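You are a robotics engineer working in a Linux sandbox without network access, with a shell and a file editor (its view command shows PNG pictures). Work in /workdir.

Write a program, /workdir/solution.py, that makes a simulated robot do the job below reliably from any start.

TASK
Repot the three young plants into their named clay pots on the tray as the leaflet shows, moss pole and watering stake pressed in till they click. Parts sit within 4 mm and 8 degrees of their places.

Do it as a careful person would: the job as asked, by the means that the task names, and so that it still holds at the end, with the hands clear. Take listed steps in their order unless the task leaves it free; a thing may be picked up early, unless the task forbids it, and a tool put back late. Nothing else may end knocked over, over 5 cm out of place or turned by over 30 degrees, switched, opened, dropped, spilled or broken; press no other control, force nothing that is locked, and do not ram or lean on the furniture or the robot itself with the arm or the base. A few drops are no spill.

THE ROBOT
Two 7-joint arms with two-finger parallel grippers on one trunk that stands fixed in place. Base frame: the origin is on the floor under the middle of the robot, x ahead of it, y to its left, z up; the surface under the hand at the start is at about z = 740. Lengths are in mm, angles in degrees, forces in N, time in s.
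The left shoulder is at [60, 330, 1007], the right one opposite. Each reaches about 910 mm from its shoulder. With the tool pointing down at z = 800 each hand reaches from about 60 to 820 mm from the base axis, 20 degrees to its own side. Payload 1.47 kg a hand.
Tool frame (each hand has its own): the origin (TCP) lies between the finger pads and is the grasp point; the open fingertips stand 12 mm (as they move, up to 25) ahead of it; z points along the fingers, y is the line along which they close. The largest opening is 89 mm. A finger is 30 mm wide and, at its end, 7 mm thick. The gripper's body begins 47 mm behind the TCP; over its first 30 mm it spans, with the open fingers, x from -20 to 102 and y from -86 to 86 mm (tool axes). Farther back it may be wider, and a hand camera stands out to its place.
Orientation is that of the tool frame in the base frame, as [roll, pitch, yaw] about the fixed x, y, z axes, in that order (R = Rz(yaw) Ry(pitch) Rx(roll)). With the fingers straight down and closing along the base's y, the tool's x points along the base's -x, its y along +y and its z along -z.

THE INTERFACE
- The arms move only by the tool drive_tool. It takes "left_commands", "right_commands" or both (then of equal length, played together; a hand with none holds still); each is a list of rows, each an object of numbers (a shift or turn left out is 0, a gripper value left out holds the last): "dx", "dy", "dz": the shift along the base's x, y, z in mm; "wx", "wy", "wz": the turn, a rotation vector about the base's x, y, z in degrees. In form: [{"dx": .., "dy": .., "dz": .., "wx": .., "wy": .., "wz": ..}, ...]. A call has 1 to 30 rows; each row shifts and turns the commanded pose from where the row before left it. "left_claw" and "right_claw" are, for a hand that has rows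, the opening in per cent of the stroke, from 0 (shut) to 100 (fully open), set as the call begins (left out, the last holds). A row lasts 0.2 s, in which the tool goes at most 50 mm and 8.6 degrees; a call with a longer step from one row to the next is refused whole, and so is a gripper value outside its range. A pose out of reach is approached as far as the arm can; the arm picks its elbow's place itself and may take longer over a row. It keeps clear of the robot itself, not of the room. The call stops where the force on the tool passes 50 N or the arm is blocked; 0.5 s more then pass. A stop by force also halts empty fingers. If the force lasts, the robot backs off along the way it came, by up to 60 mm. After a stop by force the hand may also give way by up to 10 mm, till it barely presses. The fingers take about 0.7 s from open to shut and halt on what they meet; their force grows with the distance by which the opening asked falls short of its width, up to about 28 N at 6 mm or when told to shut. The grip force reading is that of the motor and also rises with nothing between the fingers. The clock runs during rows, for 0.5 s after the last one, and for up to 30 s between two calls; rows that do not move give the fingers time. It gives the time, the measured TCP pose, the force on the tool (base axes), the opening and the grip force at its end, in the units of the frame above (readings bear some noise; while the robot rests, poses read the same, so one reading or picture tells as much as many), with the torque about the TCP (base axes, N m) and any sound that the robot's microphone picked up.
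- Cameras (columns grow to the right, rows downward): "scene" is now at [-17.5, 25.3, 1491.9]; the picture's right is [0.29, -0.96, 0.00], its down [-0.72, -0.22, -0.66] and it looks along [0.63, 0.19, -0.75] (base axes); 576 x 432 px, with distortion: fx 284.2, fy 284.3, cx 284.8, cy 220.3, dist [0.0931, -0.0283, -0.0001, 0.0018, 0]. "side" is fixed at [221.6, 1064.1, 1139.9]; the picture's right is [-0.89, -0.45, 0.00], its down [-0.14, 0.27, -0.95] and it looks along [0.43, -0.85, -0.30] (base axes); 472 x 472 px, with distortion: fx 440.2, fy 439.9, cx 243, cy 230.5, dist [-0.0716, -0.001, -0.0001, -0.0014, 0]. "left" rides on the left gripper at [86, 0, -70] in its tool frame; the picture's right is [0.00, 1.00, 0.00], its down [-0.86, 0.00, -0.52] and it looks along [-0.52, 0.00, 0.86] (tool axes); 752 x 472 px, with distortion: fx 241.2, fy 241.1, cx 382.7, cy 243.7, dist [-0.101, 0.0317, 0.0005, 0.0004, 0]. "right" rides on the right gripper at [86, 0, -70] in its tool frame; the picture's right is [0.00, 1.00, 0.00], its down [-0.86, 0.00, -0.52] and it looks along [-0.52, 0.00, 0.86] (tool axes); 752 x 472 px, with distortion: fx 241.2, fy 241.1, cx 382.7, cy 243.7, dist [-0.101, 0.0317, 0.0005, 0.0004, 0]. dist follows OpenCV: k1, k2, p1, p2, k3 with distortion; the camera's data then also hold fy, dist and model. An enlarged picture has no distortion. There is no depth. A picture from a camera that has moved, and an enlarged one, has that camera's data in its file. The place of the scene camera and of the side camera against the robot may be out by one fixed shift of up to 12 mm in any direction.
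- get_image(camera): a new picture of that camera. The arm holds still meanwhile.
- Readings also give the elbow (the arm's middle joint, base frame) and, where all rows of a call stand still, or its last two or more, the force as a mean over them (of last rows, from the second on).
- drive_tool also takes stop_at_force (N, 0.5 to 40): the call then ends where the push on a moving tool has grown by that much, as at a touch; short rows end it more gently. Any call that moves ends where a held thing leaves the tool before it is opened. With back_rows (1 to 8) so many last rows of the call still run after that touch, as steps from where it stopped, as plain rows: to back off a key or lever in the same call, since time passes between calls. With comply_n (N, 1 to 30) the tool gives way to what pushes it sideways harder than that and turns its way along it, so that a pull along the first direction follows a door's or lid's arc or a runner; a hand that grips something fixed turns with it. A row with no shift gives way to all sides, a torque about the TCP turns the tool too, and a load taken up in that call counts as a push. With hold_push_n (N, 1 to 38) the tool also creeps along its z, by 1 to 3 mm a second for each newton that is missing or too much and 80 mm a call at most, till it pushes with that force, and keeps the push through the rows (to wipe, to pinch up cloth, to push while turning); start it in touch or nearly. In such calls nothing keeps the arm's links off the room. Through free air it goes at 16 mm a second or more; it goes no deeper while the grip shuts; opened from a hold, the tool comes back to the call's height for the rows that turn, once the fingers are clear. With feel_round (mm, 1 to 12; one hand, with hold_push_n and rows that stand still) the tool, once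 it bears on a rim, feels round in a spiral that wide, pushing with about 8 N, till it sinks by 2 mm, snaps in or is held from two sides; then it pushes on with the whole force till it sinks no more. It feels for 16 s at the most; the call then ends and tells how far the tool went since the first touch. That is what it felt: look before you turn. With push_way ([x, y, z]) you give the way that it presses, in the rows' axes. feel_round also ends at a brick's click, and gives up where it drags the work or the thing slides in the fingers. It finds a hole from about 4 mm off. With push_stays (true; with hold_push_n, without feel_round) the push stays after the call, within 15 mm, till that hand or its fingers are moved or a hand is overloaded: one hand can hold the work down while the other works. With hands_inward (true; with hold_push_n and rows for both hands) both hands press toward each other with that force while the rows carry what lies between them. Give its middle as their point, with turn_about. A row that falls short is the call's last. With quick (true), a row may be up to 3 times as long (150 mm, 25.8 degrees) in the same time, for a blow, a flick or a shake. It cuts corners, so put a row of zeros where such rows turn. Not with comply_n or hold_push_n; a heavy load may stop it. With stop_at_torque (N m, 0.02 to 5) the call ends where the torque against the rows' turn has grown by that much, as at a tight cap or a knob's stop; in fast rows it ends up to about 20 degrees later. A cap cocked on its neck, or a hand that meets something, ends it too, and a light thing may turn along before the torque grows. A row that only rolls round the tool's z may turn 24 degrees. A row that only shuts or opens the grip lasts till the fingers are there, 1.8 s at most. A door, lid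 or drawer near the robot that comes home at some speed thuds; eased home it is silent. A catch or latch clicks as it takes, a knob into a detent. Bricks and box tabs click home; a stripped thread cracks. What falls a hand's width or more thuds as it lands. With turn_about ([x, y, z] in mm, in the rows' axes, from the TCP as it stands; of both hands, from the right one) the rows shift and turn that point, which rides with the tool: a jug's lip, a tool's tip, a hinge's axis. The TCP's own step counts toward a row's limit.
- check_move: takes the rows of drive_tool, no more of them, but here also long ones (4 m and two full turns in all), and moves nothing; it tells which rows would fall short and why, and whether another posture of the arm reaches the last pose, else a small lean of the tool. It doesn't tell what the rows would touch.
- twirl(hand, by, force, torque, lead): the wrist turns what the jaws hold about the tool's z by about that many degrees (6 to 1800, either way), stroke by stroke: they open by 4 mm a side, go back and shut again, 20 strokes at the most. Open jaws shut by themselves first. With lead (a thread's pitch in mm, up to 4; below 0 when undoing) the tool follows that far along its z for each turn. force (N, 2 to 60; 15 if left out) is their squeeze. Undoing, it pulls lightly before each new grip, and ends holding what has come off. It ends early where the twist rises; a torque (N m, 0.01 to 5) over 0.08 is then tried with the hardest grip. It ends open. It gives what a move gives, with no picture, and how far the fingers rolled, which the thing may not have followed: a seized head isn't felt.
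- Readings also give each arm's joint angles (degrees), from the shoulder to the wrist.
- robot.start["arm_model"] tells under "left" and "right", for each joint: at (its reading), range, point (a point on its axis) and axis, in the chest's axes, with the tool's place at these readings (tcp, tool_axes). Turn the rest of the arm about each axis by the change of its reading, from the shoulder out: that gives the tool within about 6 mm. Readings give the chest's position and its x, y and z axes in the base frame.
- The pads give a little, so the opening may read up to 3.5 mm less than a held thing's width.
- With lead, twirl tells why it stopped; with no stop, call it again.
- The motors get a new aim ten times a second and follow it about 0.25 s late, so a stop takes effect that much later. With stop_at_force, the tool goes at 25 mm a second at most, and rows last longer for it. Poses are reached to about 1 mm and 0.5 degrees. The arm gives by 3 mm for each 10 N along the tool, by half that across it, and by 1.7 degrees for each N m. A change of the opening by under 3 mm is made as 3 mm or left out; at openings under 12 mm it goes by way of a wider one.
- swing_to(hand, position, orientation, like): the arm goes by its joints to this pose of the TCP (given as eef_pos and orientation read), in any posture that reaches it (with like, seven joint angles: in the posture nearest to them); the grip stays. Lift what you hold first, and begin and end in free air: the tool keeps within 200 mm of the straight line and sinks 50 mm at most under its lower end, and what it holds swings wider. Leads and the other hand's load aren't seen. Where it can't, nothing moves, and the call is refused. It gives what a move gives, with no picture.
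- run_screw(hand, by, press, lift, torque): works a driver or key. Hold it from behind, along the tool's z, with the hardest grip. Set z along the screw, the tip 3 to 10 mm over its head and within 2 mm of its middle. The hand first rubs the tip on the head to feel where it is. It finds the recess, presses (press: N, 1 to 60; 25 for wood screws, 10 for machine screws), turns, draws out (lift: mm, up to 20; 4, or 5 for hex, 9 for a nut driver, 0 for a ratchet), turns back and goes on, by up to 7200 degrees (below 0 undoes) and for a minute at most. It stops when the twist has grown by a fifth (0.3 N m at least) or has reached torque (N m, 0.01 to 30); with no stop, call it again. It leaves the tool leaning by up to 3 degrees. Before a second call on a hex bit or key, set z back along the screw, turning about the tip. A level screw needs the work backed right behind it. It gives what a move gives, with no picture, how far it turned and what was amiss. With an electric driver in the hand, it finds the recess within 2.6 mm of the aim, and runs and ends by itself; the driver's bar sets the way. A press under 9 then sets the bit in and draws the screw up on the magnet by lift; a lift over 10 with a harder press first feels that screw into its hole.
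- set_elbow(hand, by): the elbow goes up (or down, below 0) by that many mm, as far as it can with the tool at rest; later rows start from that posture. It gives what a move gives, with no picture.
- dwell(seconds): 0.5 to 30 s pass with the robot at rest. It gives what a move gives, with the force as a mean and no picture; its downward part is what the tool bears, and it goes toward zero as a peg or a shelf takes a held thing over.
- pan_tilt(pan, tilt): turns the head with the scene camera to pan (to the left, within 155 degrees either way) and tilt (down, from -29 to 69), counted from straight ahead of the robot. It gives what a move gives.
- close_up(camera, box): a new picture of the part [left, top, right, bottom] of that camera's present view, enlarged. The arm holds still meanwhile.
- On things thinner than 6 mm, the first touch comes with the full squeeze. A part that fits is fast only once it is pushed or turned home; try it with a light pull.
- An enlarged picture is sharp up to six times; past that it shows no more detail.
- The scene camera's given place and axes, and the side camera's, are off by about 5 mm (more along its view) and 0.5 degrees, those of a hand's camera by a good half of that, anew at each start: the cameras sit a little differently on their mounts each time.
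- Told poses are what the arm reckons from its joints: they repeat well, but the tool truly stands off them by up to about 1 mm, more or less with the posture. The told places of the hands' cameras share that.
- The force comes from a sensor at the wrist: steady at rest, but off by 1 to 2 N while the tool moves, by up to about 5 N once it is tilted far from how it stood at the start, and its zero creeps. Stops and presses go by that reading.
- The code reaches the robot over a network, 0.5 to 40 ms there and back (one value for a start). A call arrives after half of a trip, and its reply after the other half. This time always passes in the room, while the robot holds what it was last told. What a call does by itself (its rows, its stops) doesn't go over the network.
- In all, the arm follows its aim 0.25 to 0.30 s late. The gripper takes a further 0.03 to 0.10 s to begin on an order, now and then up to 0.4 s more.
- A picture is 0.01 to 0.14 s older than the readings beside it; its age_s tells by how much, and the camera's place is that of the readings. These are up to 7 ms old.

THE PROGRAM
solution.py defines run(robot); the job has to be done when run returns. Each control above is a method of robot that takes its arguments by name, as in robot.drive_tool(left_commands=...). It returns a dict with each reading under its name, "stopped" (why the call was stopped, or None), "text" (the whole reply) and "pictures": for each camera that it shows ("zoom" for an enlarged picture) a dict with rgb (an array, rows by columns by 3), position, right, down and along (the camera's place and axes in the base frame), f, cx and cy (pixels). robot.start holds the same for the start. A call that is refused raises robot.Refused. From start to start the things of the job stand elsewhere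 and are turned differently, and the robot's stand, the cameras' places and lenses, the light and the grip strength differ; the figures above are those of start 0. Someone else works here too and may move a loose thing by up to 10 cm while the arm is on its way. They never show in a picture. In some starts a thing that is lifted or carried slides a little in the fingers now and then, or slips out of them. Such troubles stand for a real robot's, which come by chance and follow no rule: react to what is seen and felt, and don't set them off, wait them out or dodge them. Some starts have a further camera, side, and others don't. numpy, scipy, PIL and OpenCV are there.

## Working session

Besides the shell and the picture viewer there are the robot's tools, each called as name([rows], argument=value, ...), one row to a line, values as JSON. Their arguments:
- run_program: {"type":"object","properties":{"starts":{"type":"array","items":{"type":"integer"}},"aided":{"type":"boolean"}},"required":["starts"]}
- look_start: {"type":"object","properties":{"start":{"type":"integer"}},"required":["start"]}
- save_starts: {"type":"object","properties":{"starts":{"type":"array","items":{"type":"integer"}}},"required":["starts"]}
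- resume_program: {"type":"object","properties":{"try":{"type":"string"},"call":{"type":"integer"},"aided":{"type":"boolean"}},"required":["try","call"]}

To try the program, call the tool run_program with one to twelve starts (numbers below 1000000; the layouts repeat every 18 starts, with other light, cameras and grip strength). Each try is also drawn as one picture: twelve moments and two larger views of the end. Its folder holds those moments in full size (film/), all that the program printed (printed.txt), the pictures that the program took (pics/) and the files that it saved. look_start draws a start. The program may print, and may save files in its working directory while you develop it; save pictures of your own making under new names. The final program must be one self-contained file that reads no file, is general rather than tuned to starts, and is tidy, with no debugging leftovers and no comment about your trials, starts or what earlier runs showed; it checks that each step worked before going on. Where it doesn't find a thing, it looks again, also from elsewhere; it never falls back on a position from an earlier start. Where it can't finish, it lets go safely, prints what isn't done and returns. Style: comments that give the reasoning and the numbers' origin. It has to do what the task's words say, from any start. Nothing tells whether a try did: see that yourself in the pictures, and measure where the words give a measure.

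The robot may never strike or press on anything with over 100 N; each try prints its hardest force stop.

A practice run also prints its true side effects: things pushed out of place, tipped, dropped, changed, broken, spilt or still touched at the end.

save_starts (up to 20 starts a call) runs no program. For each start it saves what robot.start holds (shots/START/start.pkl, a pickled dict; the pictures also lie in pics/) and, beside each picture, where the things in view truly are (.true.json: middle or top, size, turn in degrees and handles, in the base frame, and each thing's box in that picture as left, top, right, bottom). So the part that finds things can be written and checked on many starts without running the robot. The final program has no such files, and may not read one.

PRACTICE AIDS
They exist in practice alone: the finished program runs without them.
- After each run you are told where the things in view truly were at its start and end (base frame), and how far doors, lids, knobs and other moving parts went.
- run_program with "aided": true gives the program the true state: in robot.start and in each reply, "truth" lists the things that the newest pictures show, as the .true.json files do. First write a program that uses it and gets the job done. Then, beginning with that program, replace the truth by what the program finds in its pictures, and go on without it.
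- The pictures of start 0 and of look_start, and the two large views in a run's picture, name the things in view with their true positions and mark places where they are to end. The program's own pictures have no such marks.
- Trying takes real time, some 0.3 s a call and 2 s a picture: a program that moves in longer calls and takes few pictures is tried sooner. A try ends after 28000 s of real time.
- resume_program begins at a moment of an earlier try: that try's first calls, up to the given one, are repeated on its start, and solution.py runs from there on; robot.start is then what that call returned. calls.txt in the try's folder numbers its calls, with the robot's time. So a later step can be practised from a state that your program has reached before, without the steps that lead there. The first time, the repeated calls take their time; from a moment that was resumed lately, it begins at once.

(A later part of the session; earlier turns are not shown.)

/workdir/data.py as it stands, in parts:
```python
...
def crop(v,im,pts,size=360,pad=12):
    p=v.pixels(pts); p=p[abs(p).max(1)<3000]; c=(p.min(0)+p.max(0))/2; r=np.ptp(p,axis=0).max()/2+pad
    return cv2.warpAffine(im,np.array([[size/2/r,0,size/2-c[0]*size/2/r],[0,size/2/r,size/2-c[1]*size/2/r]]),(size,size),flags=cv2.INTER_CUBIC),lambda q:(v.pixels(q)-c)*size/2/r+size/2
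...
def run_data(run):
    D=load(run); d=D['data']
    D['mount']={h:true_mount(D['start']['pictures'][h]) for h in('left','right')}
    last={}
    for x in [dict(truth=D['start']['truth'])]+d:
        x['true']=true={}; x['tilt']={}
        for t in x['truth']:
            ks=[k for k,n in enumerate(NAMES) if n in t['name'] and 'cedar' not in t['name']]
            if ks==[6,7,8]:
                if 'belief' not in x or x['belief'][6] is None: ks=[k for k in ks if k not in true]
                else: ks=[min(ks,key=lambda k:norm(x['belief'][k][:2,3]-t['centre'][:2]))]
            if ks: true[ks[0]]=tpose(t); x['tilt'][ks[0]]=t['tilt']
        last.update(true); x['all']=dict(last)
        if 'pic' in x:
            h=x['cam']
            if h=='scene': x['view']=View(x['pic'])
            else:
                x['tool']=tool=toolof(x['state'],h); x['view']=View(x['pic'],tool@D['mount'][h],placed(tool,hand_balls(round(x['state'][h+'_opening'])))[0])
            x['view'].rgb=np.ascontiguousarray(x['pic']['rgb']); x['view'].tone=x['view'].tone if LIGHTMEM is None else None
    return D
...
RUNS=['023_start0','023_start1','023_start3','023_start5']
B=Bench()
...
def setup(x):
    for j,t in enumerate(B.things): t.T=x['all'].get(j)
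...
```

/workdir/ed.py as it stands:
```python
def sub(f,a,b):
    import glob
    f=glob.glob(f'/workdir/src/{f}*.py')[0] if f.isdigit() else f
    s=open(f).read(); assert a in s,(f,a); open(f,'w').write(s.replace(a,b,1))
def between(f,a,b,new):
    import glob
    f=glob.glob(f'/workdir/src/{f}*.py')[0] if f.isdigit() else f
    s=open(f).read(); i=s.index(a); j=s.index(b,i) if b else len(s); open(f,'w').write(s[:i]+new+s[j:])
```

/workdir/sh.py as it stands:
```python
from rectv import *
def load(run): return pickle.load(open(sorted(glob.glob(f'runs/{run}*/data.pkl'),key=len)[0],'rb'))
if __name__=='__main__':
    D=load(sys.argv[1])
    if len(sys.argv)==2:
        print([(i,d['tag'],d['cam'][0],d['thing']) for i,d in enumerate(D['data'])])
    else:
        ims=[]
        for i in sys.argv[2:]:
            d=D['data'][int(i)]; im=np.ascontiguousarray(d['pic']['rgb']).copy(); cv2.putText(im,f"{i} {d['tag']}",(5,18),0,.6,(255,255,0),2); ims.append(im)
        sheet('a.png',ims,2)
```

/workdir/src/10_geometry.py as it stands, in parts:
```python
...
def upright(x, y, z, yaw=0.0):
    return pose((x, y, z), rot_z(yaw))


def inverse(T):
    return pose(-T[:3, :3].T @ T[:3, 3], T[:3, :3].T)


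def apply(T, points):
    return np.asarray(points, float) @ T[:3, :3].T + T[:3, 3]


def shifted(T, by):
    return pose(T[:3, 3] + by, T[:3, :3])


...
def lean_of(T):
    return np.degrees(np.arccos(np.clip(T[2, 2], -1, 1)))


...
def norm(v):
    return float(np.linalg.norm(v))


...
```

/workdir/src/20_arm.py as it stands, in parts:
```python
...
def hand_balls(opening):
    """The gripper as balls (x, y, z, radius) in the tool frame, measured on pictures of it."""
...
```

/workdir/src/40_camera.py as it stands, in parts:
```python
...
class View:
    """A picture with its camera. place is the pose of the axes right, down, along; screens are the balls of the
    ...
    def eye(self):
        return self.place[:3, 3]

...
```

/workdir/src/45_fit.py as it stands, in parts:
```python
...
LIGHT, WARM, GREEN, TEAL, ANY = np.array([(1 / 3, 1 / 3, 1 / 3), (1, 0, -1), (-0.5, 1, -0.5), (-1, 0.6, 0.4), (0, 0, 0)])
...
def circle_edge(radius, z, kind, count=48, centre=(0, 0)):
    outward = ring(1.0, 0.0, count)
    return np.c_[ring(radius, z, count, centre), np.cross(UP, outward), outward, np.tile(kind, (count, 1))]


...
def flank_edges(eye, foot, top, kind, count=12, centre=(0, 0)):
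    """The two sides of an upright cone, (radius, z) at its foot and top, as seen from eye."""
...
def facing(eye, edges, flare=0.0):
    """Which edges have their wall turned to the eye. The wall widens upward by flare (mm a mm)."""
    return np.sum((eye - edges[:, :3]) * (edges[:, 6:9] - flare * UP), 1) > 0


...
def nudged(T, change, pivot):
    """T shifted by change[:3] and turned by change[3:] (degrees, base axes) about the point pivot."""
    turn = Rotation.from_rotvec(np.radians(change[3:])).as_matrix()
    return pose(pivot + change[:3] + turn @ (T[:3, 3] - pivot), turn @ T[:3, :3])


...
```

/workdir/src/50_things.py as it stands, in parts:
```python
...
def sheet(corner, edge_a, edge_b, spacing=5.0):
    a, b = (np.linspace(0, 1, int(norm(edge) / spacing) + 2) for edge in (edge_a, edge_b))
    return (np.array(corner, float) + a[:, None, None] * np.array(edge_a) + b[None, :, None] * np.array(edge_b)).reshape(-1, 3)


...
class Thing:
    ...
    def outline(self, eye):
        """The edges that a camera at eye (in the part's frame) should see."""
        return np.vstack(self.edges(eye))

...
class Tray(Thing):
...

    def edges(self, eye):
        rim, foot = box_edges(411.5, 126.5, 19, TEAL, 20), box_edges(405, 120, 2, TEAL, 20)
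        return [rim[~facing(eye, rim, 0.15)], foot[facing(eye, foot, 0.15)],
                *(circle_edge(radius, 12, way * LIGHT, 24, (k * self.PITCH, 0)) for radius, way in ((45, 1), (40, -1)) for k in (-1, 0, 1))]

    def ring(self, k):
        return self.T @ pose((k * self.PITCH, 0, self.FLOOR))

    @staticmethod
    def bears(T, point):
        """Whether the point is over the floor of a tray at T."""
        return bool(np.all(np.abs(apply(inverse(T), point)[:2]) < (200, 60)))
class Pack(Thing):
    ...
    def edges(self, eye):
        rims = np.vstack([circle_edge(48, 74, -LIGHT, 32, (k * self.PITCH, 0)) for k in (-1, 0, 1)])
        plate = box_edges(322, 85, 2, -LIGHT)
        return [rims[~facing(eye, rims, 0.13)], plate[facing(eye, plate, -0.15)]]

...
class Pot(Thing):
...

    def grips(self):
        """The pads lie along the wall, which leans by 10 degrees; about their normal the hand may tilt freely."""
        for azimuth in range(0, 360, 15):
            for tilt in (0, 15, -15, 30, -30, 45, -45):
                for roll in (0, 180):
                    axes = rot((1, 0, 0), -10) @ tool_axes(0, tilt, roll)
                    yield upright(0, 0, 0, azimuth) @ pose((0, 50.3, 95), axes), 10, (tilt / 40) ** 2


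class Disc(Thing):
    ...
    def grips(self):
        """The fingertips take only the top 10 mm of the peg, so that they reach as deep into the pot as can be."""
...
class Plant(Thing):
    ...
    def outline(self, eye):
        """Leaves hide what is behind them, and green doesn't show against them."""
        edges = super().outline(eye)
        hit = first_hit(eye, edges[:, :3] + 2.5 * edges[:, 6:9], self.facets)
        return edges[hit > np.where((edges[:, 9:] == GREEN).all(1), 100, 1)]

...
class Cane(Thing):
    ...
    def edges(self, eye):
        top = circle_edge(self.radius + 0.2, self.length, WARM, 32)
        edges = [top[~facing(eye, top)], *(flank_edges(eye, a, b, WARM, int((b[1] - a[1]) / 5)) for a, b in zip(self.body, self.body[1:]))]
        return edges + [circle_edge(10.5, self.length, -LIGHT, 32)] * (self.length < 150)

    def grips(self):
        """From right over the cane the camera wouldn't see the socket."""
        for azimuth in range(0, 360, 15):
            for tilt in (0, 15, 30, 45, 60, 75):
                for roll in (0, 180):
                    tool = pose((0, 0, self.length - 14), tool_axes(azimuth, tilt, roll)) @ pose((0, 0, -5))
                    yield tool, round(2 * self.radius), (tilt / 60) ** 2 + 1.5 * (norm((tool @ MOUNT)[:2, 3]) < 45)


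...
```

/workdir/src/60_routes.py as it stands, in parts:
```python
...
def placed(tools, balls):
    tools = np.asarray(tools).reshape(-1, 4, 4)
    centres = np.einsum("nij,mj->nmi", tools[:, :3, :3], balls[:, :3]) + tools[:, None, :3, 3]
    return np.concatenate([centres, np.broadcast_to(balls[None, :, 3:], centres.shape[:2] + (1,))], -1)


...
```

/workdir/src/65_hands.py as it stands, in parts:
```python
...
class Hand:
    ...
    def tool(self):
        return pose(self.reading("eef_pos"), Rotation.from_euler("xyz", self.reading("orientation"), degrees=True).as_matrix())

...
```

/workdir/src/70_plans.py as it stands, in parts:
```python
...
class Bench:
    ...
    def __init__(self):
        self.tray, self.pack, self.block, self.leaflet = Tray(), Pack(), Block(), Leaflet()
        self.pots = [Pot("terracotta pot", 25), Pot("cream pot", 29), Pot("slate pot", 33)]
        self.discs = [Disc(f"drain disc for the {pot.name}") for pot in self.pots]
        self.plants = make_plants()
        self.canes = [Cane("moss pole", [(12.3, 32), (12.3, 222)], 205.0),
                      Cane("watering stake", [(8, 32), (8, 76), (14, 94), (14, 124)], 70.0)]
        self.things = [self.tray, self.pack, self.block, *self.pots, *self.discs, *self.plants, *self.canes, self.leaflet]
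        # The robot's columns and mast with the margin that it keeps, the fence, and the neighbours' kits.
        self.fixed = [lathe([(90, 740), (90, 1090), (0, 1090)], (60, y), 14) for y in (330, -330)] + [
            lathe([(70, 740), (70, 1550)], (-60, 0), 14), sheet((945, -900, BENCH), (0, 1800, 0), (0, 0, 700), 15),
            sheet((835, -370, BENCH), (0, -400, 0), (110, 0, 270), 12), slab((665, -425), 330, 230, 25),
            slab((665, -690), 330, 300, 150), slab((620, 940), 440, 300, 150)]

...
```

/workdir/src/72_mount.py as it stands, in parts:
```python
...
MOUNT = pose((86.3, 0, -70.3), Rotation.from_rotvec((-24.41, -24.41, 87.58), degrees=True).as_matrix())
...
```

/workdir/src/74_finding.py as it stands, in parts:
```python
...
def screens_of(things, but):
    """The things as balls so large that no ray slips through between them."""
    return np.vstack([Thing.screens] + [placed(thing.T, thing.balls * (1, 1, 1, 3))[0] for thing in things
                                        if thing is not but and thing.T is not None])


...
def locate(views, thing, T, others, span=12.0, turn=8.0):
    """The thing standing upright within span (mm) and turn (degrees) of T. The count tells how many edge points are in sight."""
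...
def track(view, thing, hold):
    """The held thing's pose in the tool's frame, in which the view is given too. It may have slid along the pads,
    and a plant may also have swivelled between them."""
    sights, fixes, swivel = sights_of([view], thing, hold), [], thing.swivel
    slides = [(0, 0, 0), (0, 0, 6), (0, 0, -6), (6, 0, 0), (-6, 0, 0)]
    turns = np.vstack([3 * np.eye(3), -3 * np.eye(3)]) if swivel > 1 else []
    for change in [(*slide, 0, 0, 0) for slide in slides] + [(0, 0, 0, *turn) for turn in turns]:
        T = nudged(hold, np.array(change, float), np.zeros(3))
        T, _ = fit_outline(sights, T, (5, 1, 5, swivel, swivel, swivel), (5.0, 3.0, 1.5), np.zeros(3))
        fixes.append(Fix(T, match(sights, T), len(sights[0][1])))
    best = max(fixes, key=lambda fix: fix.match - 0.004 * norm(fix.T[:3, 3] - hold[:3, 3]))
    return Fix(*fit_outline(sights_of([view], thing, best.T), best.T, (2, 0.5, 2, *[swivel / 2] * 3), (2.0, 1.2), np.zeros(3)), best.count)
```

```bash
cd /workdir && python3 - <<'EOF'
from ed import *
sub('50','''        edges = [top[~facing(eye, top)], *(flank_edges(eye, a, b, WARM, int((b[1] - a[1]) / 5)) for a, b in zip(self.body, self.body[1:]))]
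        return edges + [circle_edge(10.5, self.length, -LIGHT, 32)] * (self.length < 150)
''','''        edges = [top[~facing(eye, top)], *(flank_edges(eye, a, b, WARM, int((b[1] - a[1]) / 5)) for a, b in zip(self.body, self.body[1:]))]
        # Seen from the side, only the lower end tells how far off the cane is and how it leans.
        if norm(eye[:2]) > 50:
            shoulder = circle_edge(*self.body[0], ANY, 64)
            edges.append(shoulder[facing(eye, shoulder, 0.1)])
        return edges + [circle_edge(10.5, self.length, -LIGHT, 32)] * (self.length < 150)
''')
sub('70','[(12.3, 32), (12.3, 222)]','[(12.3, 35), (12.3, 222)]')
EOF
cat > t48.py <<'EOF'
from data import *
R=['027_start1','027_start6','027_start14','027_start28']+RUNS
rng=np.random.default_rng(0)
for run in R:
    D=run_data(run)
    for i,x in enumerate(D['data']):
        k=x.get('thing')
        if k not in(12,13) or x['cam']=='scene' or x['tag'] not in('entry','grasp','out') or k not in x['true'] or x['tilt'][k]>0: continue
        v=x['view']; t=B.things[k]; T=x['true'][k]; eye=apply(inverse(T),v.eye); setup(x); out=[]
        for s in range(3):
            f=locate([v],t,shifted(T,np.r_[rng.normal(0,2.5,2),0]),B.things,6 if x['tag']=='grasp' else 12); out.append(str((f.T-T)[:2,3].round().astype(int)))
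        s=''
        if T[2,3]<760:
            b=B.things[2]; g=locate([v],b,b.T@upright(2,-2,0,2),B.things,12); s='block %s m%.2f n%d'%((apply(g.T@inverse(b.T),T[:3,3])-T[:3,3])[:2].round().astype(int),g.match,g.count)
        print(run[4:],i,x['tag'],k,'z',int(T[2,3]),'off',round(norm(eye[:2])),*out,'m%.2f n%d'%(f.match,f.count),s)
EOF
python3 t48.py 2>&1 | sort -k4,4 -k3,3 -k6,6n | cut -c1-130 | head -100
```

```text
start0 95 entry 12 z 746 off 40 [-1  0] [-1  0] [-1  0] m0.65 n93 block [-1 -1] m1.00 n41
start1 61 entry 12 z 746 off 156 [-1  2] [-1  2] [-1  2] m0.94 n119 block [ 2 -1] m0.00 n14
start14 70 entry 12 z 746 off 173 [-2  1] [-2  1] [-2  1] m0.93 n119 block [ 2 -1] m0.00 n19
start28 69 entry 12 z 746 off 167 [-2  0] [-2  0] [-2  0] m0.94 n119 block [ 2 -1] m0.00 n17
start3 95 entry 12 z 746 off 45 [1 0] [0 0] [0 0] m0.54 n92 block [1 0] m1.00 n43
start5 95 entry 12 z 746 off 3 [1 1] [1 1] [1 1] m0.97 n32 block [1 1] m1.00 n25
start6 81 entry 12 z 746 off 161 [0 2] [0 2] [0 2] m0.96 n118 block [ 2 -1] m0.00 n17
start28 77 entry 12 z 798 off 165 [-5 -2] [-5 -2] [-5 -2] m0.85 n53 
start28 85 entry 12 z 798 off 169 [-6  6] [-6  6] [-1  1] m0.96 n80 
start6 89 entry 12 z 798 off 156 [0 1] [0 1] [0 2] m0.93 n44 
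start6 97 entry 12 z 798 off 156 [-1  2] [0 2] [-1  2] m0.98 n59 
start1 62 grasp 12 z 746 off 113 [-1  1] [-1  1] [-1  1] m0.78 n117 block [ 2 -1] m0.00 n10
start14 71 grasp 12 z 746 off 129 [-1  1] [-1  1] [-1  1] m0.78 n118 block [ 2 -1] m0.00 n13
start28 70 grasp 12 z 746 off 123 [-2  0] [-2  0] [-2  0] m0.79 n118 block [ 2 -1] m0.00 n10
start6 82 grasp 12 z 746 off 115 [0 1] [0 1] [0 1] m0.80 n118 block [ 2 -1] m0.00 n9
start28 78 grasp 12 z 798 off 116 [2 2] [3 2] [2 2] m0.73 n47 
start28 86 grasp 12 z 798 off 115 [ 2 -1] [0 0] [ 2 -1] m0.77 n73 
start6 90 grasp 12 z 798 off 106 [0 2] [0 2] [0 2] m0.67 n37 
start6 98 grasp 12 z 798 off 107 [2 1] [2 1] [2 1] m0.69 n60 
start0 101 out 12 z 797 off 41 [ 0 -1] [ 0 -1] [ 0 -1] m0.60 n93 
start1 65 out 12 z 797 off 150 [-6  6] [-6  5] [-3  4] m0.83 n96 
start14 74 out 12 z 797 off 164 [-11   2] [-11   2] [-10   2] m0.66 n44 
start3 101 out 12 z 797 off 47 [1 0] [ 1 -1] [1 0] m0.56 n92 
start5 101 out 12 z 797 off 3 [0 0] [0 0] [0 1] m0.71 n32 
start28 73 out 12 z 798 off 163 [-8  4] [-9  4] [-9  4] m0.76 n56 
start28 81 out 12 z 798 off 168 [-7 -4] [-8 -4] [-12  -6] m0.73 n47 
start28 89 out 12 z 798 off 165 [-5  2] [-5  2] [-4  2] m0.87 n56 
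start6 101 out 12 z 798 off 160 [-3  3] [-2  3] [-3  3] m0.89 n55 
start6 85 out 12 z 798 off 161 [-7  7] [0 1] [1 1] m0.90 n91 
start6 93 out 12 z 798 off 161 [-3  1] [-2  1] [-3  1] m0.97 n40 
start0 103 entry 13 z 746 off 48 [0 0] [0 0] [0 0] m0.86 n79 block [1 0] m1.00 n55
start1 66 entry 13 z 746 off 138 [0 0] [0 0] [0 0] m0.85 n111 block [-2  0] m1.00 n46
start14 75 entry 13 z 746 off 45 [1 0] [1 0] [1 0] m0.87 n79 block [3 1] m1.00 n58
start3 103 entry 13 z 746 off 4 [1 0] [1 0] [1 0] m1.00 n64 block [3 0] m1.00 n46
start5 103 entry 13 z 746 off 44 [0 0] [0 0] [0 0] m0.88 n79 block [2 0] m1.00 n46
start1 74 entry 13 z 798 off 147 [0 0] [0 0] [0 0] m1.00 n111 
start1 82 entry 13 z 798 off 146 [1 0] [ 1 -1] [1 0] m1.00 n112 
start1 90 entry 13 z 798 off 147 [ 1 -1] [ 1 -1] [ 1 -1] m0.99 n112 
start1 67 grasp 13 z 746 off 107 [ 5 -2] [ 5 -2] [ 5 -2] m0.86 n111 block [-2  0] m1.00 n46
start14 76 grasp 13 z 746 off 66 [0 0] [0 0] [0 0] m0.97 n108 block [3 1] m1.00 n53
start1 75 grasp 13 z 798 off 113 [ 1 -1] [ 1 -1] [ 1 -1] m0.85 n112 
start1 83 grasp 13 z 798 off 113 [ 1 -1] [-1  0] [-1  0] m0.83 n113 
start1 91 grasp 13 z 798 off 112 [ 1 -1] [ 1 -1] [ 1 -1] m0.84 n112 
start0 109 out 13 z 797 off 44 [0 0] [0 0] [0 0] m0.92 n79 
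start14 83 out 13 z 797 off 41 [1 1] [1 1] [1 1] m0.88 n80 
start3 109 out 13 z 797 off 6 [1 0] [1 0] [1 0] m0.94 n64 
start5 109 out 13 z 797 off 44 [0 0] [0 0] [0 0] m0.88 n80 
start1 70 out 13 z 798 off 142 [1 0] [1 0] [1 0] m0.99 n112 
start1 78 out 13 z 798 off 149 [2 0] [2 0] [2 0] m1.00 n112 
start1 86 out 13 z 798 off 152 [1 0] [1 0] [1 0] m1.00 n112 
start1 94 out 13 z 798 off 138 [ 0 -1] [ 0 -1] [ 0 -1] m0.99 n112 
```

```bash
cd /workdir && grep -n "LOG.append" log_tail.py | cut -c200-600; cat > t49.py <<'EOF'
from data import *
R=['027_start1','027_start6','027_start14','027_start28']+RUNS
rng=np.random.default_rng(0)
for run in R:
    D=run_data(run)
    for i,x in enumerate(D['data']):
        k=x.get('thing')
        if k not in(12,13) or x['cam']=='scene' or x['tag'] not in('near','above') or k not in x['true']: continue
        t=B.things[k]; T=x['true'][k]; setup(x); tool=x['tool']; H=inverse(tool)@T; h=x['cam']
        balls=np.vstack([hand_balls(round(x['state'][h+'_opening'])),placed(inverse(tool),screens_of(B.things,t))[0]])
        v=View(x['pic'],D['mount'][h],balls); out=[]
        for sw in(0.2,2.5):
          t.swivel=sw
          for ch in([0,0,0,0,0,0],[3,0,3,0,0,0],[-2,0,0,0,3,0]):
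            f=track(v,t,nudged(H,np.array(ch,float),np.zeros(3))); E=tool@f.T
            out.append('%s %.0f'%(str((E-T)[:3,3].round().astype(int)).replace('  ',' '),lean_of(E)))
          out.append('|')
        print(run[4:],i,k,'z',int(T[2,3]),'off',round(norm(apply(inverse(H),v.eye)[:2])),'tilt',x['tilt'][k],'|',*out,'m%.2f n%d'%(f.match,f.count))
EOF
python3 t49.py 2>&1 | sort -k3,3 -k7,7n | cut -c1-170 | head -60
```

```text
{a:b for a,b in j.state.items() if a not in('pictures','truth')},belief=[t.T for t in j.bench.things],load=[(h.load and j.bench.things.index(h.load),h.hold,h.gape) for h in j.hands]))
start3 99 12 z 841 off 5 tilt 0 | [ 1 0 -1] 0 [ 0 0 -3] 0 [12 -1 -2] 3 | [ 0 7 -1] 2 [ 0 0 -3] 0 [11 -1 -2] 3 | m0.97 n32
start3 98 12 z 1002 off 6 tilt 0 | [ 0 0 -2] 0 [ 0 0 -2] 0 [12 0 -1] 3 | [ 0 -1 -2] 0 [ 0 0 -2] 0 [11 -1 -2] 3 | m1.00 n30
start0 98 12 z 1001 off 8 tilt 0 | [ 0 1 -1] 0 [ 0 1 -1] 0 [9 9 3] 3 | [ 0 -1 -1] 0 [ 0 -1 -1] 0 [12 10 1] 4 | m0.99 n101
start0 99 12 z 841 off 9 tilt 1 | [0 0 0] 0 [-1 1 -5] 0 [10 9 7] 3 | [ 0 -1 0] 0 [ 1 -1 -5] 1 [15 0 5] 4 | m0.51 n98
start5 98 12 z 1002 off 35 tilt 0 | [-1 0 -3] 0 [-1 0 -3] 0 [12 1 -1] 3 | [-5 -1 -1] 1 [ 4 -3 -2] 2 [ 5 -3 -2] 2 | m0.83 n93
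start5 99 12 z 842 off 37 tilt 0 | [-1 -1 -6] 0 [ 0 -1 -5] 0 [10 1 -7] 3 | [-7 -1 -2] 2 [-7 -1 -2] 2 [-7 -1 -2] 2 | m0.85 n93
start1 63 12 z 996 off 104 tilt 2 | [ 0 -2 -5] 0 [ 0 -2 -7] 0 [-5 4 -4] 3 | [-1 -1 -5] 1 [ 0 -2 -5] 1 [-6 3 -5] 3 | m0.84 n92
start1 64 12 z 830 off 104 tilt 2 | [ 1 -2 6] 0 [ 1 -1 -6] 0 [-5 4 5] 3 | [ 0 0 -6] 1 [ 0 0 -6] 1 [-4 4 5] 2 | m0.69 n86
start6 92 12 z 841 off 109 tilt 1 | [ 1 2 -1] 0 [ 0 2 -5] 0 [-7 -1 1] 3 | [0 2 1] 0 [ 0 2 -5] 0 [-12 -1  2] 5 | m0.71 n64
start6 100 12 z 842 off 110 tilt 0 | [ 1 2 -3] 0 [ 1 2 -3] 0 [-7 5 -2] 3 | [ 3 1 -3] 1 [-3 4 -2] 2 [-2 3 -3] 1 | m0.75 n76
start6 99 12 z 1004 off 110 tilt 0 | [1 1 0] 0 [1 1 0] 0 [-3 3 5] 3 | [ 4 0 -4] 1 [ 4 -1 -4] 1 [ 2 1 -1] 1 | m0.81 n117
start6 84 12 z 845 off 111 tilt 0 | [1 1 0] 0 [ 2 -1 -5] 0 [-5 7 -4] 3 | [1 1 0] 0 [ 4 -2 -5] 1 [-7 8 -1] 4 | m0.71 n102
start6 91 12 z 1003 off 111 tilt 0 | [0 2 0] 0 [2 2 0] 0 [-4 0 3] 3 | [3 2 0] 1 [3 2 0] 1 [3 3 0] 1 | m0.80 n118
start6 83 12 z 1002 off 113 tilt 0 | [0 2 2] 0 [ 2 -1 -4] 0 [-3 4 4] 3 | [0 1 1] 1 [ 3 -2 -4] 2 [0 1 1] 1 | m0.81 n118
start28 87 12 z 1002 off 115 tilt 0 | [ 4 -3 -5] 0 [ 1 -1 0] 0 [-8 3 -5] 3 | [ 2 -2 0] 1 [ 5 -4 -6] 2 [ 1 -2 0] 0 | m0.84 n118
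start28 88 12 z 846 off 115 tilt 0 | [ 0 0 -6] 0 [ 0 0 -6] 0 [-7 3 -5] 3 | [-2 1 -5] 1 [-1 1 -6] 1 [-6 3 -5] 3 | m0.85 n76
start28 71 12 z 1001 off 117 tilt 0 | [ 3 -3 -4] 0 [ 1 -1 0] 0 [-3 1 3] 3 | [ 4 -3 -4] 1 [ 4 -4 -5] 2 [ 0 -1 1] 1 | m0.83 n118
start28 72 12 z 845 off 117 tilt 0 | [ 1 -1 -5] 0 [ 1 -1 -5] 0 [-6 3 -4] 3 | [-2 1 -5] 1 [-1 1 -5] 1 [-4 2 -4] 2 | m0.81 n79
start28 79 12 z 1004 off 117 tilt 0 | [ 2 0 -1] 0 [ 1 0 -1] 0 [-9 -5 -2] 3 | [ 2 0 -2] 1 [ 2 0 -1] 1 [-9 -6 -4] 3 | m0.76 n119
start28 80 12 z 842 off 117 tilt 0 | [ 1 1 -1] 0 [1 1 0] 0 [-7 -3 1] 3 | [ 3 1 -1] 1 [ 2 0 -1] 1 [-4 -2 0] 2 | m0.71 n73
start14 72 12 z 1002 off 121 tilt 0 | [ 1 -1 -2] 0 [ 3 -2 -6] 0 [-3 1 2] 3 | [-1 0 0] 0 [ 4 -2 -7] 1 [-1 0 0] 1 | m0.83 n118
start14 73 12 z 846 off 121 tilt 0 | [ 2 -1 -5] 0 [ 2 -1 -5] 0 [-7 2 -5] 3 | [-1 -1 -6] 1 [-6 1 -6] 3 [-8 2 -5] 4 | m0.83 n68
start3 106 13 z 866 off 33 tilt 0 | [1 0 2] 0 [1 0 2] 0 [ 7 -1 3] 3 | [2 0 2] 1 [2 0 2] 0 [ 9 -7 4] 5 | m0.81 n79
start3 107 13 z 841 off 34 tilt 0 | [1 0 1] 0 [1 0 1] 0 [ 8 -2 2] 3 | [ 4 -9 3] 4 [5 2 2] 2 [10 -9 4] 6 | m0.84 n79
start14 79 13 z 841 off 60 tilt 4 | [-3 3 1] 0 [3 0 8] 0 [3 0 2] 3 | [5 1 1] 4 [5 0 2] 4 [10 -2 3] 6 | m0.90 n109
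start14 80 13 z 842 off 61 tilt 3 | [-2 2 2] 0 [2 0 6] 0 [3 0 1] 3 | [12 -4 4] 7 [10 -3 4] 6 [11 -4 4] 7 | m0.89 n110
start5 106 13 z 866 off 61 tilt 0 | [1 0 2] 0 [1 0 2] 0 [ 5 -2 1] 3 | [1 0 0] 1 [ 5 -1 2] 2 [ 4 -1 1] 2 | m0.88 n108
start14 78 13 z 840 off 62 tilt 3 | [-3 2 0] 0 [ 4 -1 7] 0 [ 4 -1 2] 3 | [ 4 -1 1] 3 [ 4 -1 1] 3 [10 -3 3] 6 | m0.89 n108
start14 81 13 z 840 off 62 tilt 3 | [-3 3 -1] 0 [ 5 -1 8] 0 [ 4 -1 2] 3 | [ 9 -4 3] 5 [ 9 -4 3] 5 [ 9 -4 3] 6 | m0.93 n108
start0 106 13 z 866 off 63 tilt 0 | [0 1 1] 0 [0 0 1] 0 [ 5 -2 0] 3 | [ 2 -3 1] 2 [ 4 -2 1] 2 [ 4 -2 1] 2 | m0.90 n108
start14 77 13 z 865 off 63 tilt 3 | [-3 2 1] 0 [ 4 -2 8] 0 [ 4 -2 2] 3 | [ 5 -2 1] 4 [ 5 -2 1] 4 [ 5 -2 1] 4 | m0.91 n110
start14 82 13 z 841 off 63 tilt 3 | [-2 2 1] 0 [4 0 7] 0 [ 4 -1 1] 3 | [ 9 -3 3] 5 [ 8 -3 3] 5 [ 9 -3 3] 5 | m0.91 n110
start5 107 13 z 841 off 63 tilt 0 | [1 0 1] 0 [1 0 1] 0 [ 4 -2 -1] 3 | [1 0 0] 0 [1 0 0] 0 [1 0 0] 0 | m0.87 n108
start0 107 13 z 841 off 65 tilt 0 | [0 0 0] 0 [0 0 0] 0 [ 8 -4 3] 3 | [ 3 -4 1] 2 [ 3 -4 2] 2 [ 3 -4 1] 2 | m0.87 n108
start1 69 13 z 841 off 102 tilt 0 | [-1 0 1] 0 [-1 0 1] 0 [-3 0 1] 3 | [-1 0 1] 0 [-1 0 1] 1 [-1 0 1] 1 | m0.91 n112
start1 68 13 z 864 off 103 tilt 1 | [0 0 1] 0 [0 0 1] 0 [-3 0 1] 3 | [0 0 1] 0 [0 0 1] 0 [0 0 1] 0 | m0.90 n112
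start1 92 13 z 866 off 103 tilt 1 | [-1 0 1] 0 [-1 0 1] 0 [-3 1 1] 3 | [-2 0 1] 1 [-2 0 1] 1 [-2 0 1] 1 | m0.89 n112
start1 93 13 z 841 off 103 tilt 2 | [-2 0 1] 0 [-2 0 1] 0 [-3 1 1] 3 | [-3 0 1] 1 [-3 0 1] 2 [-3 0 1] 2 | m0.91 n112
start1 84 13 z 865 off 104 tilt 1 | [-1 -1 0] 0 [-1 -1 0] 0 [-3 0 0] 3 | [-1 -1 0] 1 [-1 -1 0] 1 [-1 -1 0] 1 | m0.93 n111
start1 85 13 z 841 off 104 tilt 0 | [-1 0 0] 0 [-1 0 0] 0 [-3 0 0] 3 | [-1 0 0] 1 [-1 0 0] 1 [-1 0 0] 1 | m0.97 n111
start1 76 13 z 869 off 112 tilt 1 | [-1 0 0] 0 [-1 0 0] 0 [-3 0 0] 3 | [-1 0 0] 0 [-1 0 0] 0 [-1 0 0] 0 | m0.90 n112
start1 77 13 z 840 off 113 tilt 0 | [-1 0 0] 0 [-1 0 0] 0 [-3 0 0] 3 | [-1 0 0] 0 [-1 -1 0] 0 [-1 0 0] 1 | m0.91 n112
```

```bash
cd /workdir && for s in 1 6 14 28; do echo == $s; grep -E '^---|load (SLID|.*TILT)|TROUBLE|STOP ' runs/027_start$s/log.txt | grep -B1 -E 'load|TROUBLE|STOP ' | grep -v '^--$' | cut -c1-110 | awk '!s[$0]++' | head -42; done
```

```text
== 1
--- monstera left az 2 tilt 84 t final c230 t431
    load SLID [3.  4.5 5.4] [-0.3  3.2 -2.9] err [-5 -6  6] y0 TILT 4
--- moss pole left az -59 tilt 45  final c255 t479
    load SLID [-0.4 -0.4 -6.2] [ 0.  0. -0.] err [ 0 -2 11] y0 TILT 2
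    load  err [ 1 -1 10] y0 TILT 2
--- watering stake left az -14 tilt 30  final c282 t528
    load SLID [ 6.1 -0.2 -1.6] [ 0.  0. -0.] err [-1  0  1] y0
!!! TROUBLE the left arm fell short c313 t581
--- watering stake right az -30 tilt 30  final c324 t597
    load SLID [ 1.5  0.2 -2.2] [ 0.  0. -0.] err [0 0 0] y0
!!! TROUBLE the right arm fell short c350 t653
--- watering stake right az -45 tilt 30  final c363 t673
    load SLID [ 9.1  0.2 -4.2] [ 0.  0. -0.] err [ 1 -1  0] y0
!!! TROUBLE the right arm fell short c393 t732
--- watering stake right az -59 tilt 30  final c406 t753
    load SLID [ 5.9  0.  -4.8] [ 0.  0. -0.] err [ 5 -2  1] y0
    load SLID [ 3.4 -0.2 -2.3] [ 0.  0. -0.] err [ 1 -1  1] y0 TILT 2
!!! TROUBLE the right arm fell short c435 t809
== 6
--- money tree left az 45 tilt 74 t final c196 t367
    load SLID [ 3.4 -2.9  3.3] [0.5 1.7 1.3] err [ 6 -1  2] y1
    load  err [3 0 4] y1 TILT 2
--- monstera left az 44 tilt 85 t final c259 t487
!!! TROUBLE no free way to carry the monstera c272 t512
--- moss pole left az -45 tilt 45  final c333 t636
    load SLID [ 3.  -0.1  3.2] [ 0.  0. -0.] err [ 0  2 -5] y0
!!! TROUBLE the left arm fell short c364 t695
--- moss pole left az 14 tilt 45  final c375 t713
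!!! TROUBLE the left arm fell short c404 t778
--- moss pole left az -30 tilt 45  final c415 t796
!!! TROUBLE the left arm fell short c444 t864
== 14
--- money tree right az -59 tilt 39  STOPOVER [ 420. -250.] c157 t294
    load SLID [-2.7 -0.1  5.1] [-1.2 -1.3 -1.5] err [-4  0 -2] y2
--- money tree left az 45 tilt 74 t final c181 t338
    load SLID [-2.  -1.9 -3.8] [ 0.2 -1.3  0.8] err [-1  4 -1] y0
--- monstera right az -40 tilt 60 t STOPOVER [420. 310.] c205 t381
    load SLID [0.6 1.9 0.9] [-4.2  0.5  0.9] err [3 0 0] y-2
--- monstera left az -40 tilt 60 t STOPOVER [420. 310.] c228 t454
    load SLID [-5.4  6.1  7.3] [-0.   2.1 -2.8] err [2 9 6] y1 TILT 4
--- monstera left az 44 tilt 85 t final c251 t495
    load SLID [-0.3  7.8  0.7] [-1.7  0.1 -3.2] err [-6 -7  1] y-1 TILT 3
--- moss pole left az -45 tilt 45  final c293 t566
    load SLID [ 3.1 -0.9  5.5] [ 0.1  0.  -0.1] err [ 1 -1 -6] y0
--- watering stake left az -45 tilt 15 t final c319 t616
    load  err [-1  1  1] y0 TILT 3
    load  err [-1  2  1] y0 TILT 4
    load  err [-1  3  0] y0 TILT 3
    load  err [-1  2  0] y0 TILT 3
== 28
--- monstera right az 44 tilt 75 t STOPOVER [ 560. -180.] c215 t402
    load SLID [3.  5.4 3.5] [ 2.7  0.9 -3.8] err [4 4 4] y-1 TILT 4
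--- monstera left az -90 tilt 45 t STOPOVER [420. 240.] c239 t464
    load  err [ 0 -5  4] y0 TILT 3
--- monstera left az 44 tilt 85 t final c260 t504
    load SLID [1.3 7.9 1.1] [-0.   0.3 -3.5] err [-5 -7  3] y-1 TILT 4
--- moss pole left az -45 tilt 45  final c281 t543
    load SLID [ 2.6 -0.5  4.3] [ 0.  0. -0.] err [ 1 -1 -4] y0
!!! TROUBLE the left arm fell short c314 t604
--- moss pole left az 14 tilt 45  final c325 t623
!!! TROUBLE the left arm fell short c352 t686
--- moss pole left az -59 tilt 45  final c363 t702
    load SLID [ 4.6 -0.3  3.9] [ 0.  0. -0.] err [ 1 -2 -6] y0
!!! TROUBLE the left arm fell short c392 t772
```

```bash
cd /workdir && cat > t45.py <<'EOF'
from data import *
ims=[]
for run,idx,k in(('027_start1',[62,63,64],12),('027_start28',[70,71,72,79,87],12),('027_start14',[72,73],12),('027_start6',[83,84],12)):
    D=run_data(run)
    for i in idx:
        x=D['data'][i]; v=x['view']; t=B.things[k]; T=x['all'][k]
        eye=apply(inverse(T),v.eye); o=t.outline(eye); o=o[o[:,2]>175]
        im,g=crop(v,np.clip(v.rgb*1.2,0,255).astype('u1'),apply(T,o[:,:3]),380,22)
        for u,w in g(apply(T,o[:,:3])): cv2.circle(im,(int(u),int(w)),1,(255,0,255),-1)
        cv2.putText(im,f'{run[4:]} p{i} {x["tag"]}',(3,14),0,.45,(255,255,0)); ims.append(im)
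sheet('a.png',ims,4)
EOF
python3 t45.py 2>&1 | tail -5; sed -n '/--- moss pole/,/--- water/p' runs/027_start1/log.txt | cut -c1-120 | head -14
```

```text
--- moss pole left az -59 tilt 45  final c255 t479
    entry p61 moss pole ev 92 moved [-5.8  5.9] y0 err [-2  4  0] y0
    grasp p62 moss pole ev 93 moved [ 2.2 -4.4] y0 err [0 0 0] y0
  lifted c267 t499 op 25.0 gf 27.8
    near p63 monstera ev 0 moved [0. 0.] y0 err [ 0 -1  0] y-1
    near p63 tray ev 0 moved [0. 0.] y0 err [0 0 0] y0
    load SLID [-0.4 -0.4 -6.2] [ 0.  0. -0.] err [ 0 -2 11] y0 TILT 2
    near p64 monstera ev 81 moved [-1.  -0.1] y1 err [-1 -1  0] y0
    load  err [ 1 -1 10] y0 TILT 2
    feel 4.0 stop short [ 0.1  0.2 20.8] F [-0.9  1.2 -0.3] c276
   HEARD ['heard: snap'] 277
    feel 17.0 free short [ 0.3 -0.3 11.8] F [-0.6  0.4 11. ] c277
    out p65 moss pole ev 76 moved [-6.3  5.2] y0 err [0 0 0] y0
--- watering stake left az -14 tilt 30  final c282 t528
```

View /workdir/a.png

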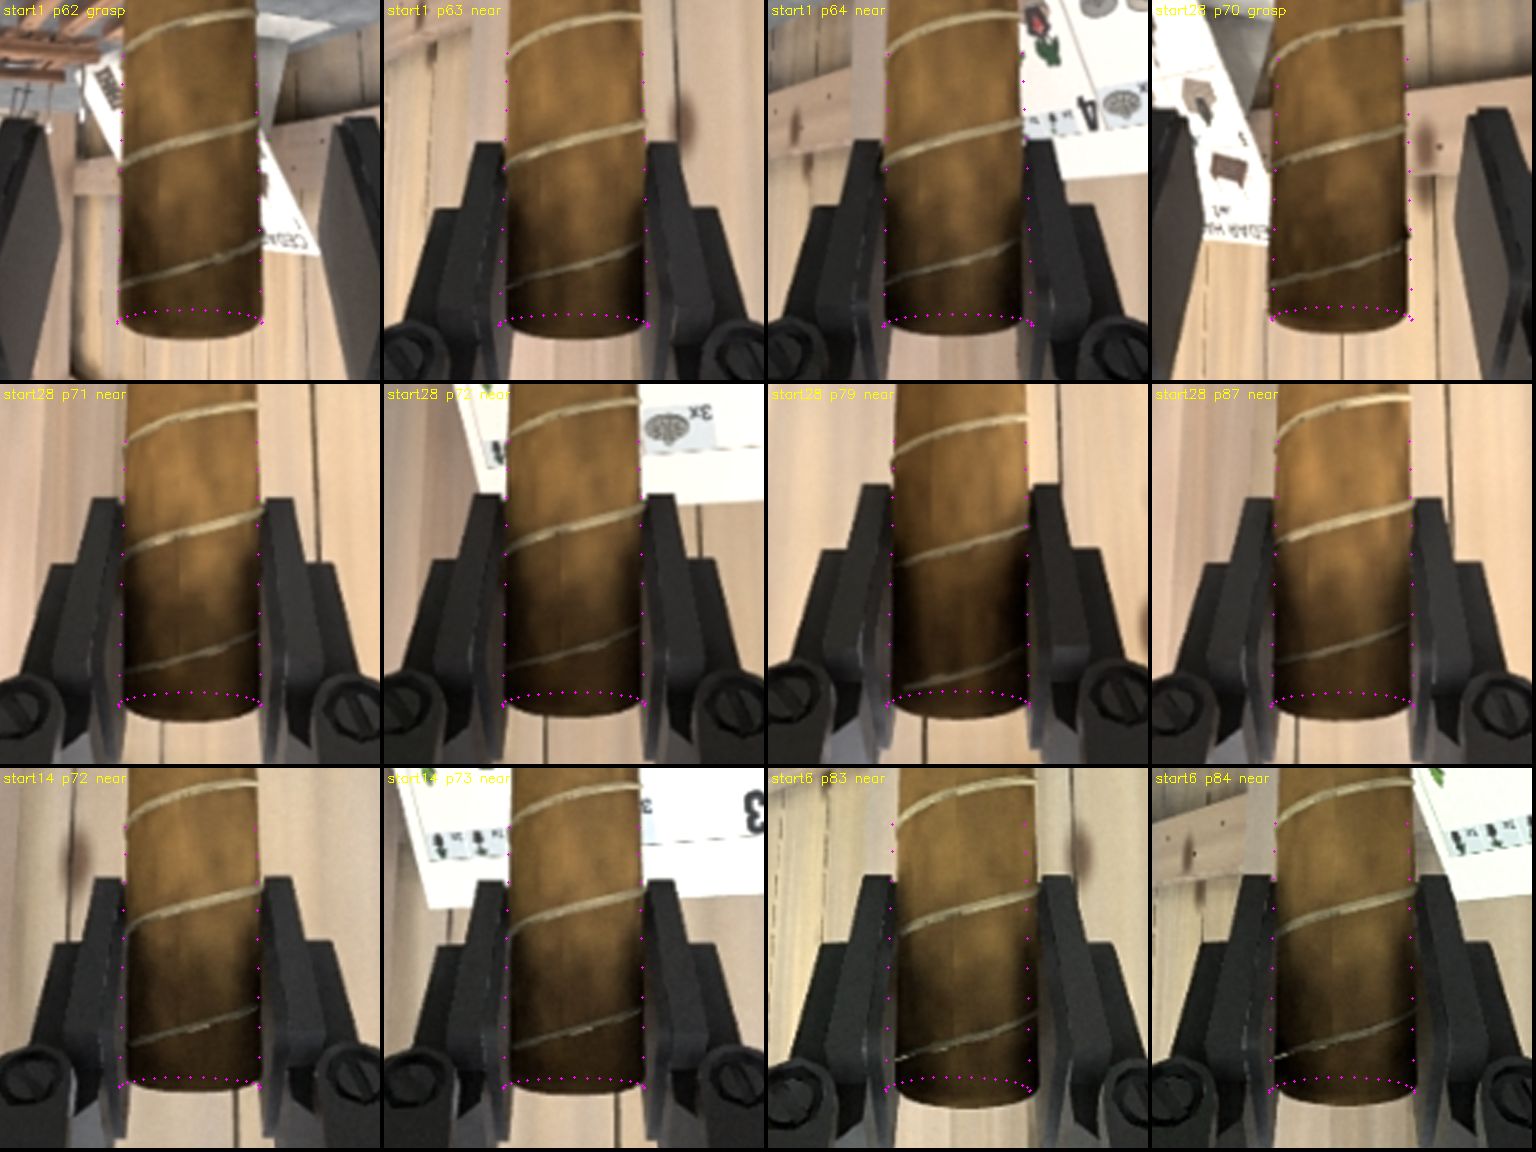

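```bash
cd /workdir && python3 - <<'EOF'
from ed import *
between('50','''    def edges(self, eye):
        top = circle_edge(self.radius + 0.2''','''    def grips(self):
        """From right over''','''    def edges(self, eye):
        """Seen from the side, only the lower end tells how far off the cane is and how it leans."""
        top = circle_edge(self.radius + 0.2, self.length, WARM if eye[2] > self.length + 30 else ANY, 32)
        edges = [top[facing(eye, top) == (eye[2] < self.length)],
                 *(flank_edges(eye, a, b, WARM, int((b[1] - a[1]) / 5)) for a, b in zip(self.body, self.body[1:]))]
        if norm(eye[:2]) > 80:
            shoulder = circle_edge(*self.body[0], ANY, 48)
            edges += [shoulder[facing(eye, shoulder, 0.1)], flank_edges(eye, (1, -3.5), (4.6, 7.5), ANY, 7), flank_edges(eye, (4.6, 9), (4.6, 22), ANY, 4)]
        return edges + [circle_edge(10.5, self.length, -LIGHT, 32)] * (self.length < 150 < eye[2])

''')
sub('50','''"""From right over the cane the camera wouldn't see the socket."""''','''"""The camera should be well to the side, from where it sees the peg."""''')
sub('50','1.5 * (norm((tool @ MOUNT)[:2, 3]) < 45)','3 * (norm((tool @ MOUNT)[:2, 3]) < 90)')
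sub('74','''    turns = np.vstack([3 * np.eye(3), -3 * np.eye(3)]) if swivel > 1 else []''','''    turns = [*3 * np.eye(3), *-3 * np.eye(3), *[(0, turn, 0) for turn in (-6, -4.5, -1.5, 1.5, 4.5, 6)]] if swivel > 1 else []''')
EOF
sed -i 's/for sw in(0.2,2.5)/for sw in(2.5,)/; s/\[-2,0,0,0,3,0\])/[-2,0,0,0,3,0],[2,0,-2,0,-4,0],[0,0,0,1.5,1,0])/' t49.py; python3 t49.py 2>&1 | sort -k3,3 -k7,7n | awk '$7>80' | cut -c1-170 | head -60; python3 t48.py 2>&1 | awk '$6<760 && $8>80' | sort -k4,4 -k3,3 -k6,6n | cut -c1-90; grep -B9 -A22 "no free way" runs/027_start6/log.txt | cut -c1-130
```

```text
start1 63 12 z 996 off 104 tilt 2 | [-3 1 0] 2 [-3 1 0] 2 [-6 4 1] 4 [ 6 -7 0] 3 [-3 1 0] 2 | m0.95 n93
start1 64 12 z 830 off 104 tilt 2 | [-2 2 0] 2 [-2 2 0] 2 [-7 7 0] 5 [ 6 -7 0] 3 [-3 3 0] 2 | m0.90 n86
    outlines = [thing.outline(apply(inverse(T), view.eye)) for view in views]
TypeError: can't multiply sequence by non-int of type 'numpy.bool'
    sights, fixes, swivel = sights_of([view], thing, hold), [], thing.swivel
start1 61 entry 12 z 746 off 156 [-1  2] [-1  2] [ 5 -9] m0.84 n119 block [ 2 -1] m0.00 n1
start1 62 grasp 12 z 746 off 113 [-1  1] [-1  1] [-1  1] m0.81 n122 block [ 2 -1] m0.00 n1
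    grasp p62 monstera ev 85 moved [1.2 0.6] y-0 err [1 0 0] y0
  lifted c251 t469 op 29.3 gf 27.9
    load  err [0 0 1] y-1
    feel 4.0 stop short [1.2 0.3 9.9] F [-1.4  0.4 -7.8] c256
    out p64 monstera ev 198 moved [-1.3 -3.6] y1 err [0 0 0] y0
--- monstera left az 44 tilt 85 t final c259 t487
    entry p65 monstera ev 266 moved [0.2 0.1] y-0 err [0 0 0] y0
    grasp p66 monstera ev 129 moved [ 0.3 -0.4] y-1 err [ 1 -1  0] y0
  lifted c272 t512 op 31.9 gf 28.6
!!! TROUBLE no free way to carry the monstera c272 t512
    load  err [ 1 -1  1] y-1
    feel 4.0 stop short [0.6 0.2 8.9] F [-1.4 -0.8 -1. ] c275
    out p68 monstera ev 269 moved [-0.8 -0.9] y1 err [ 0 -1  0] y0
=== survey c278 t526
   c291 t546 open [9, 12, 13] [[709, 135], [567, -172], [556, -33], [708, 270], [709, 136], [709, 1], [709, 271], [708, 137], [710
--- monstera left az 44 tilt 75 t STOPOVER [560. 100.] c291 t546
    entry p72 monstera ev 193 moved [ 0.2 -0.3] y-0 err [ 1 -1  0] y-1
    grasp p73 monstera ev 75 moved [ 0.2 -0.3] y-1 err [ 1 -2  0] y-2
  lifted c302 t584 op 28.8 gf 28.1
    load  err [1 0 0] y-2
    feel 4.0 stop short [ 0.5 -0.6  8.7] F [-0.9  1.4 -0.5] c307
    out p75 monstera ev 190 moved [-3.9 -0.5] y2 err [-1  0  0] y-1
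--- monstera left az 2 tilt 84 t final c310 t597
    entry p76 monstera ev 272 moved [0.8 0.8] y-1 err [0 1 0] y-2
    grasp p77 monstera ev 196 moved [-0.2 -0.2] y0 err [0 1 0] y-2
  lifted c323 t618 op 24.4 gf 28.7
    near p78 terracotta p ev 0 moved [0. 0.] y0 err [0 0 0] y-1
    near p78 tray ev 0 moved [0. 0.] y0 err [1 2 0] y0
    load  err [-1  0 -1] y-1
    near p79 terracotta p ev 0 moved [0. 0.] y0 err [0 0 0] y-1
    near p79 tray ev 0 moved [0. 0.] y0 err [1 2 0] y0
    load  err [-1  1  0] y-1
```

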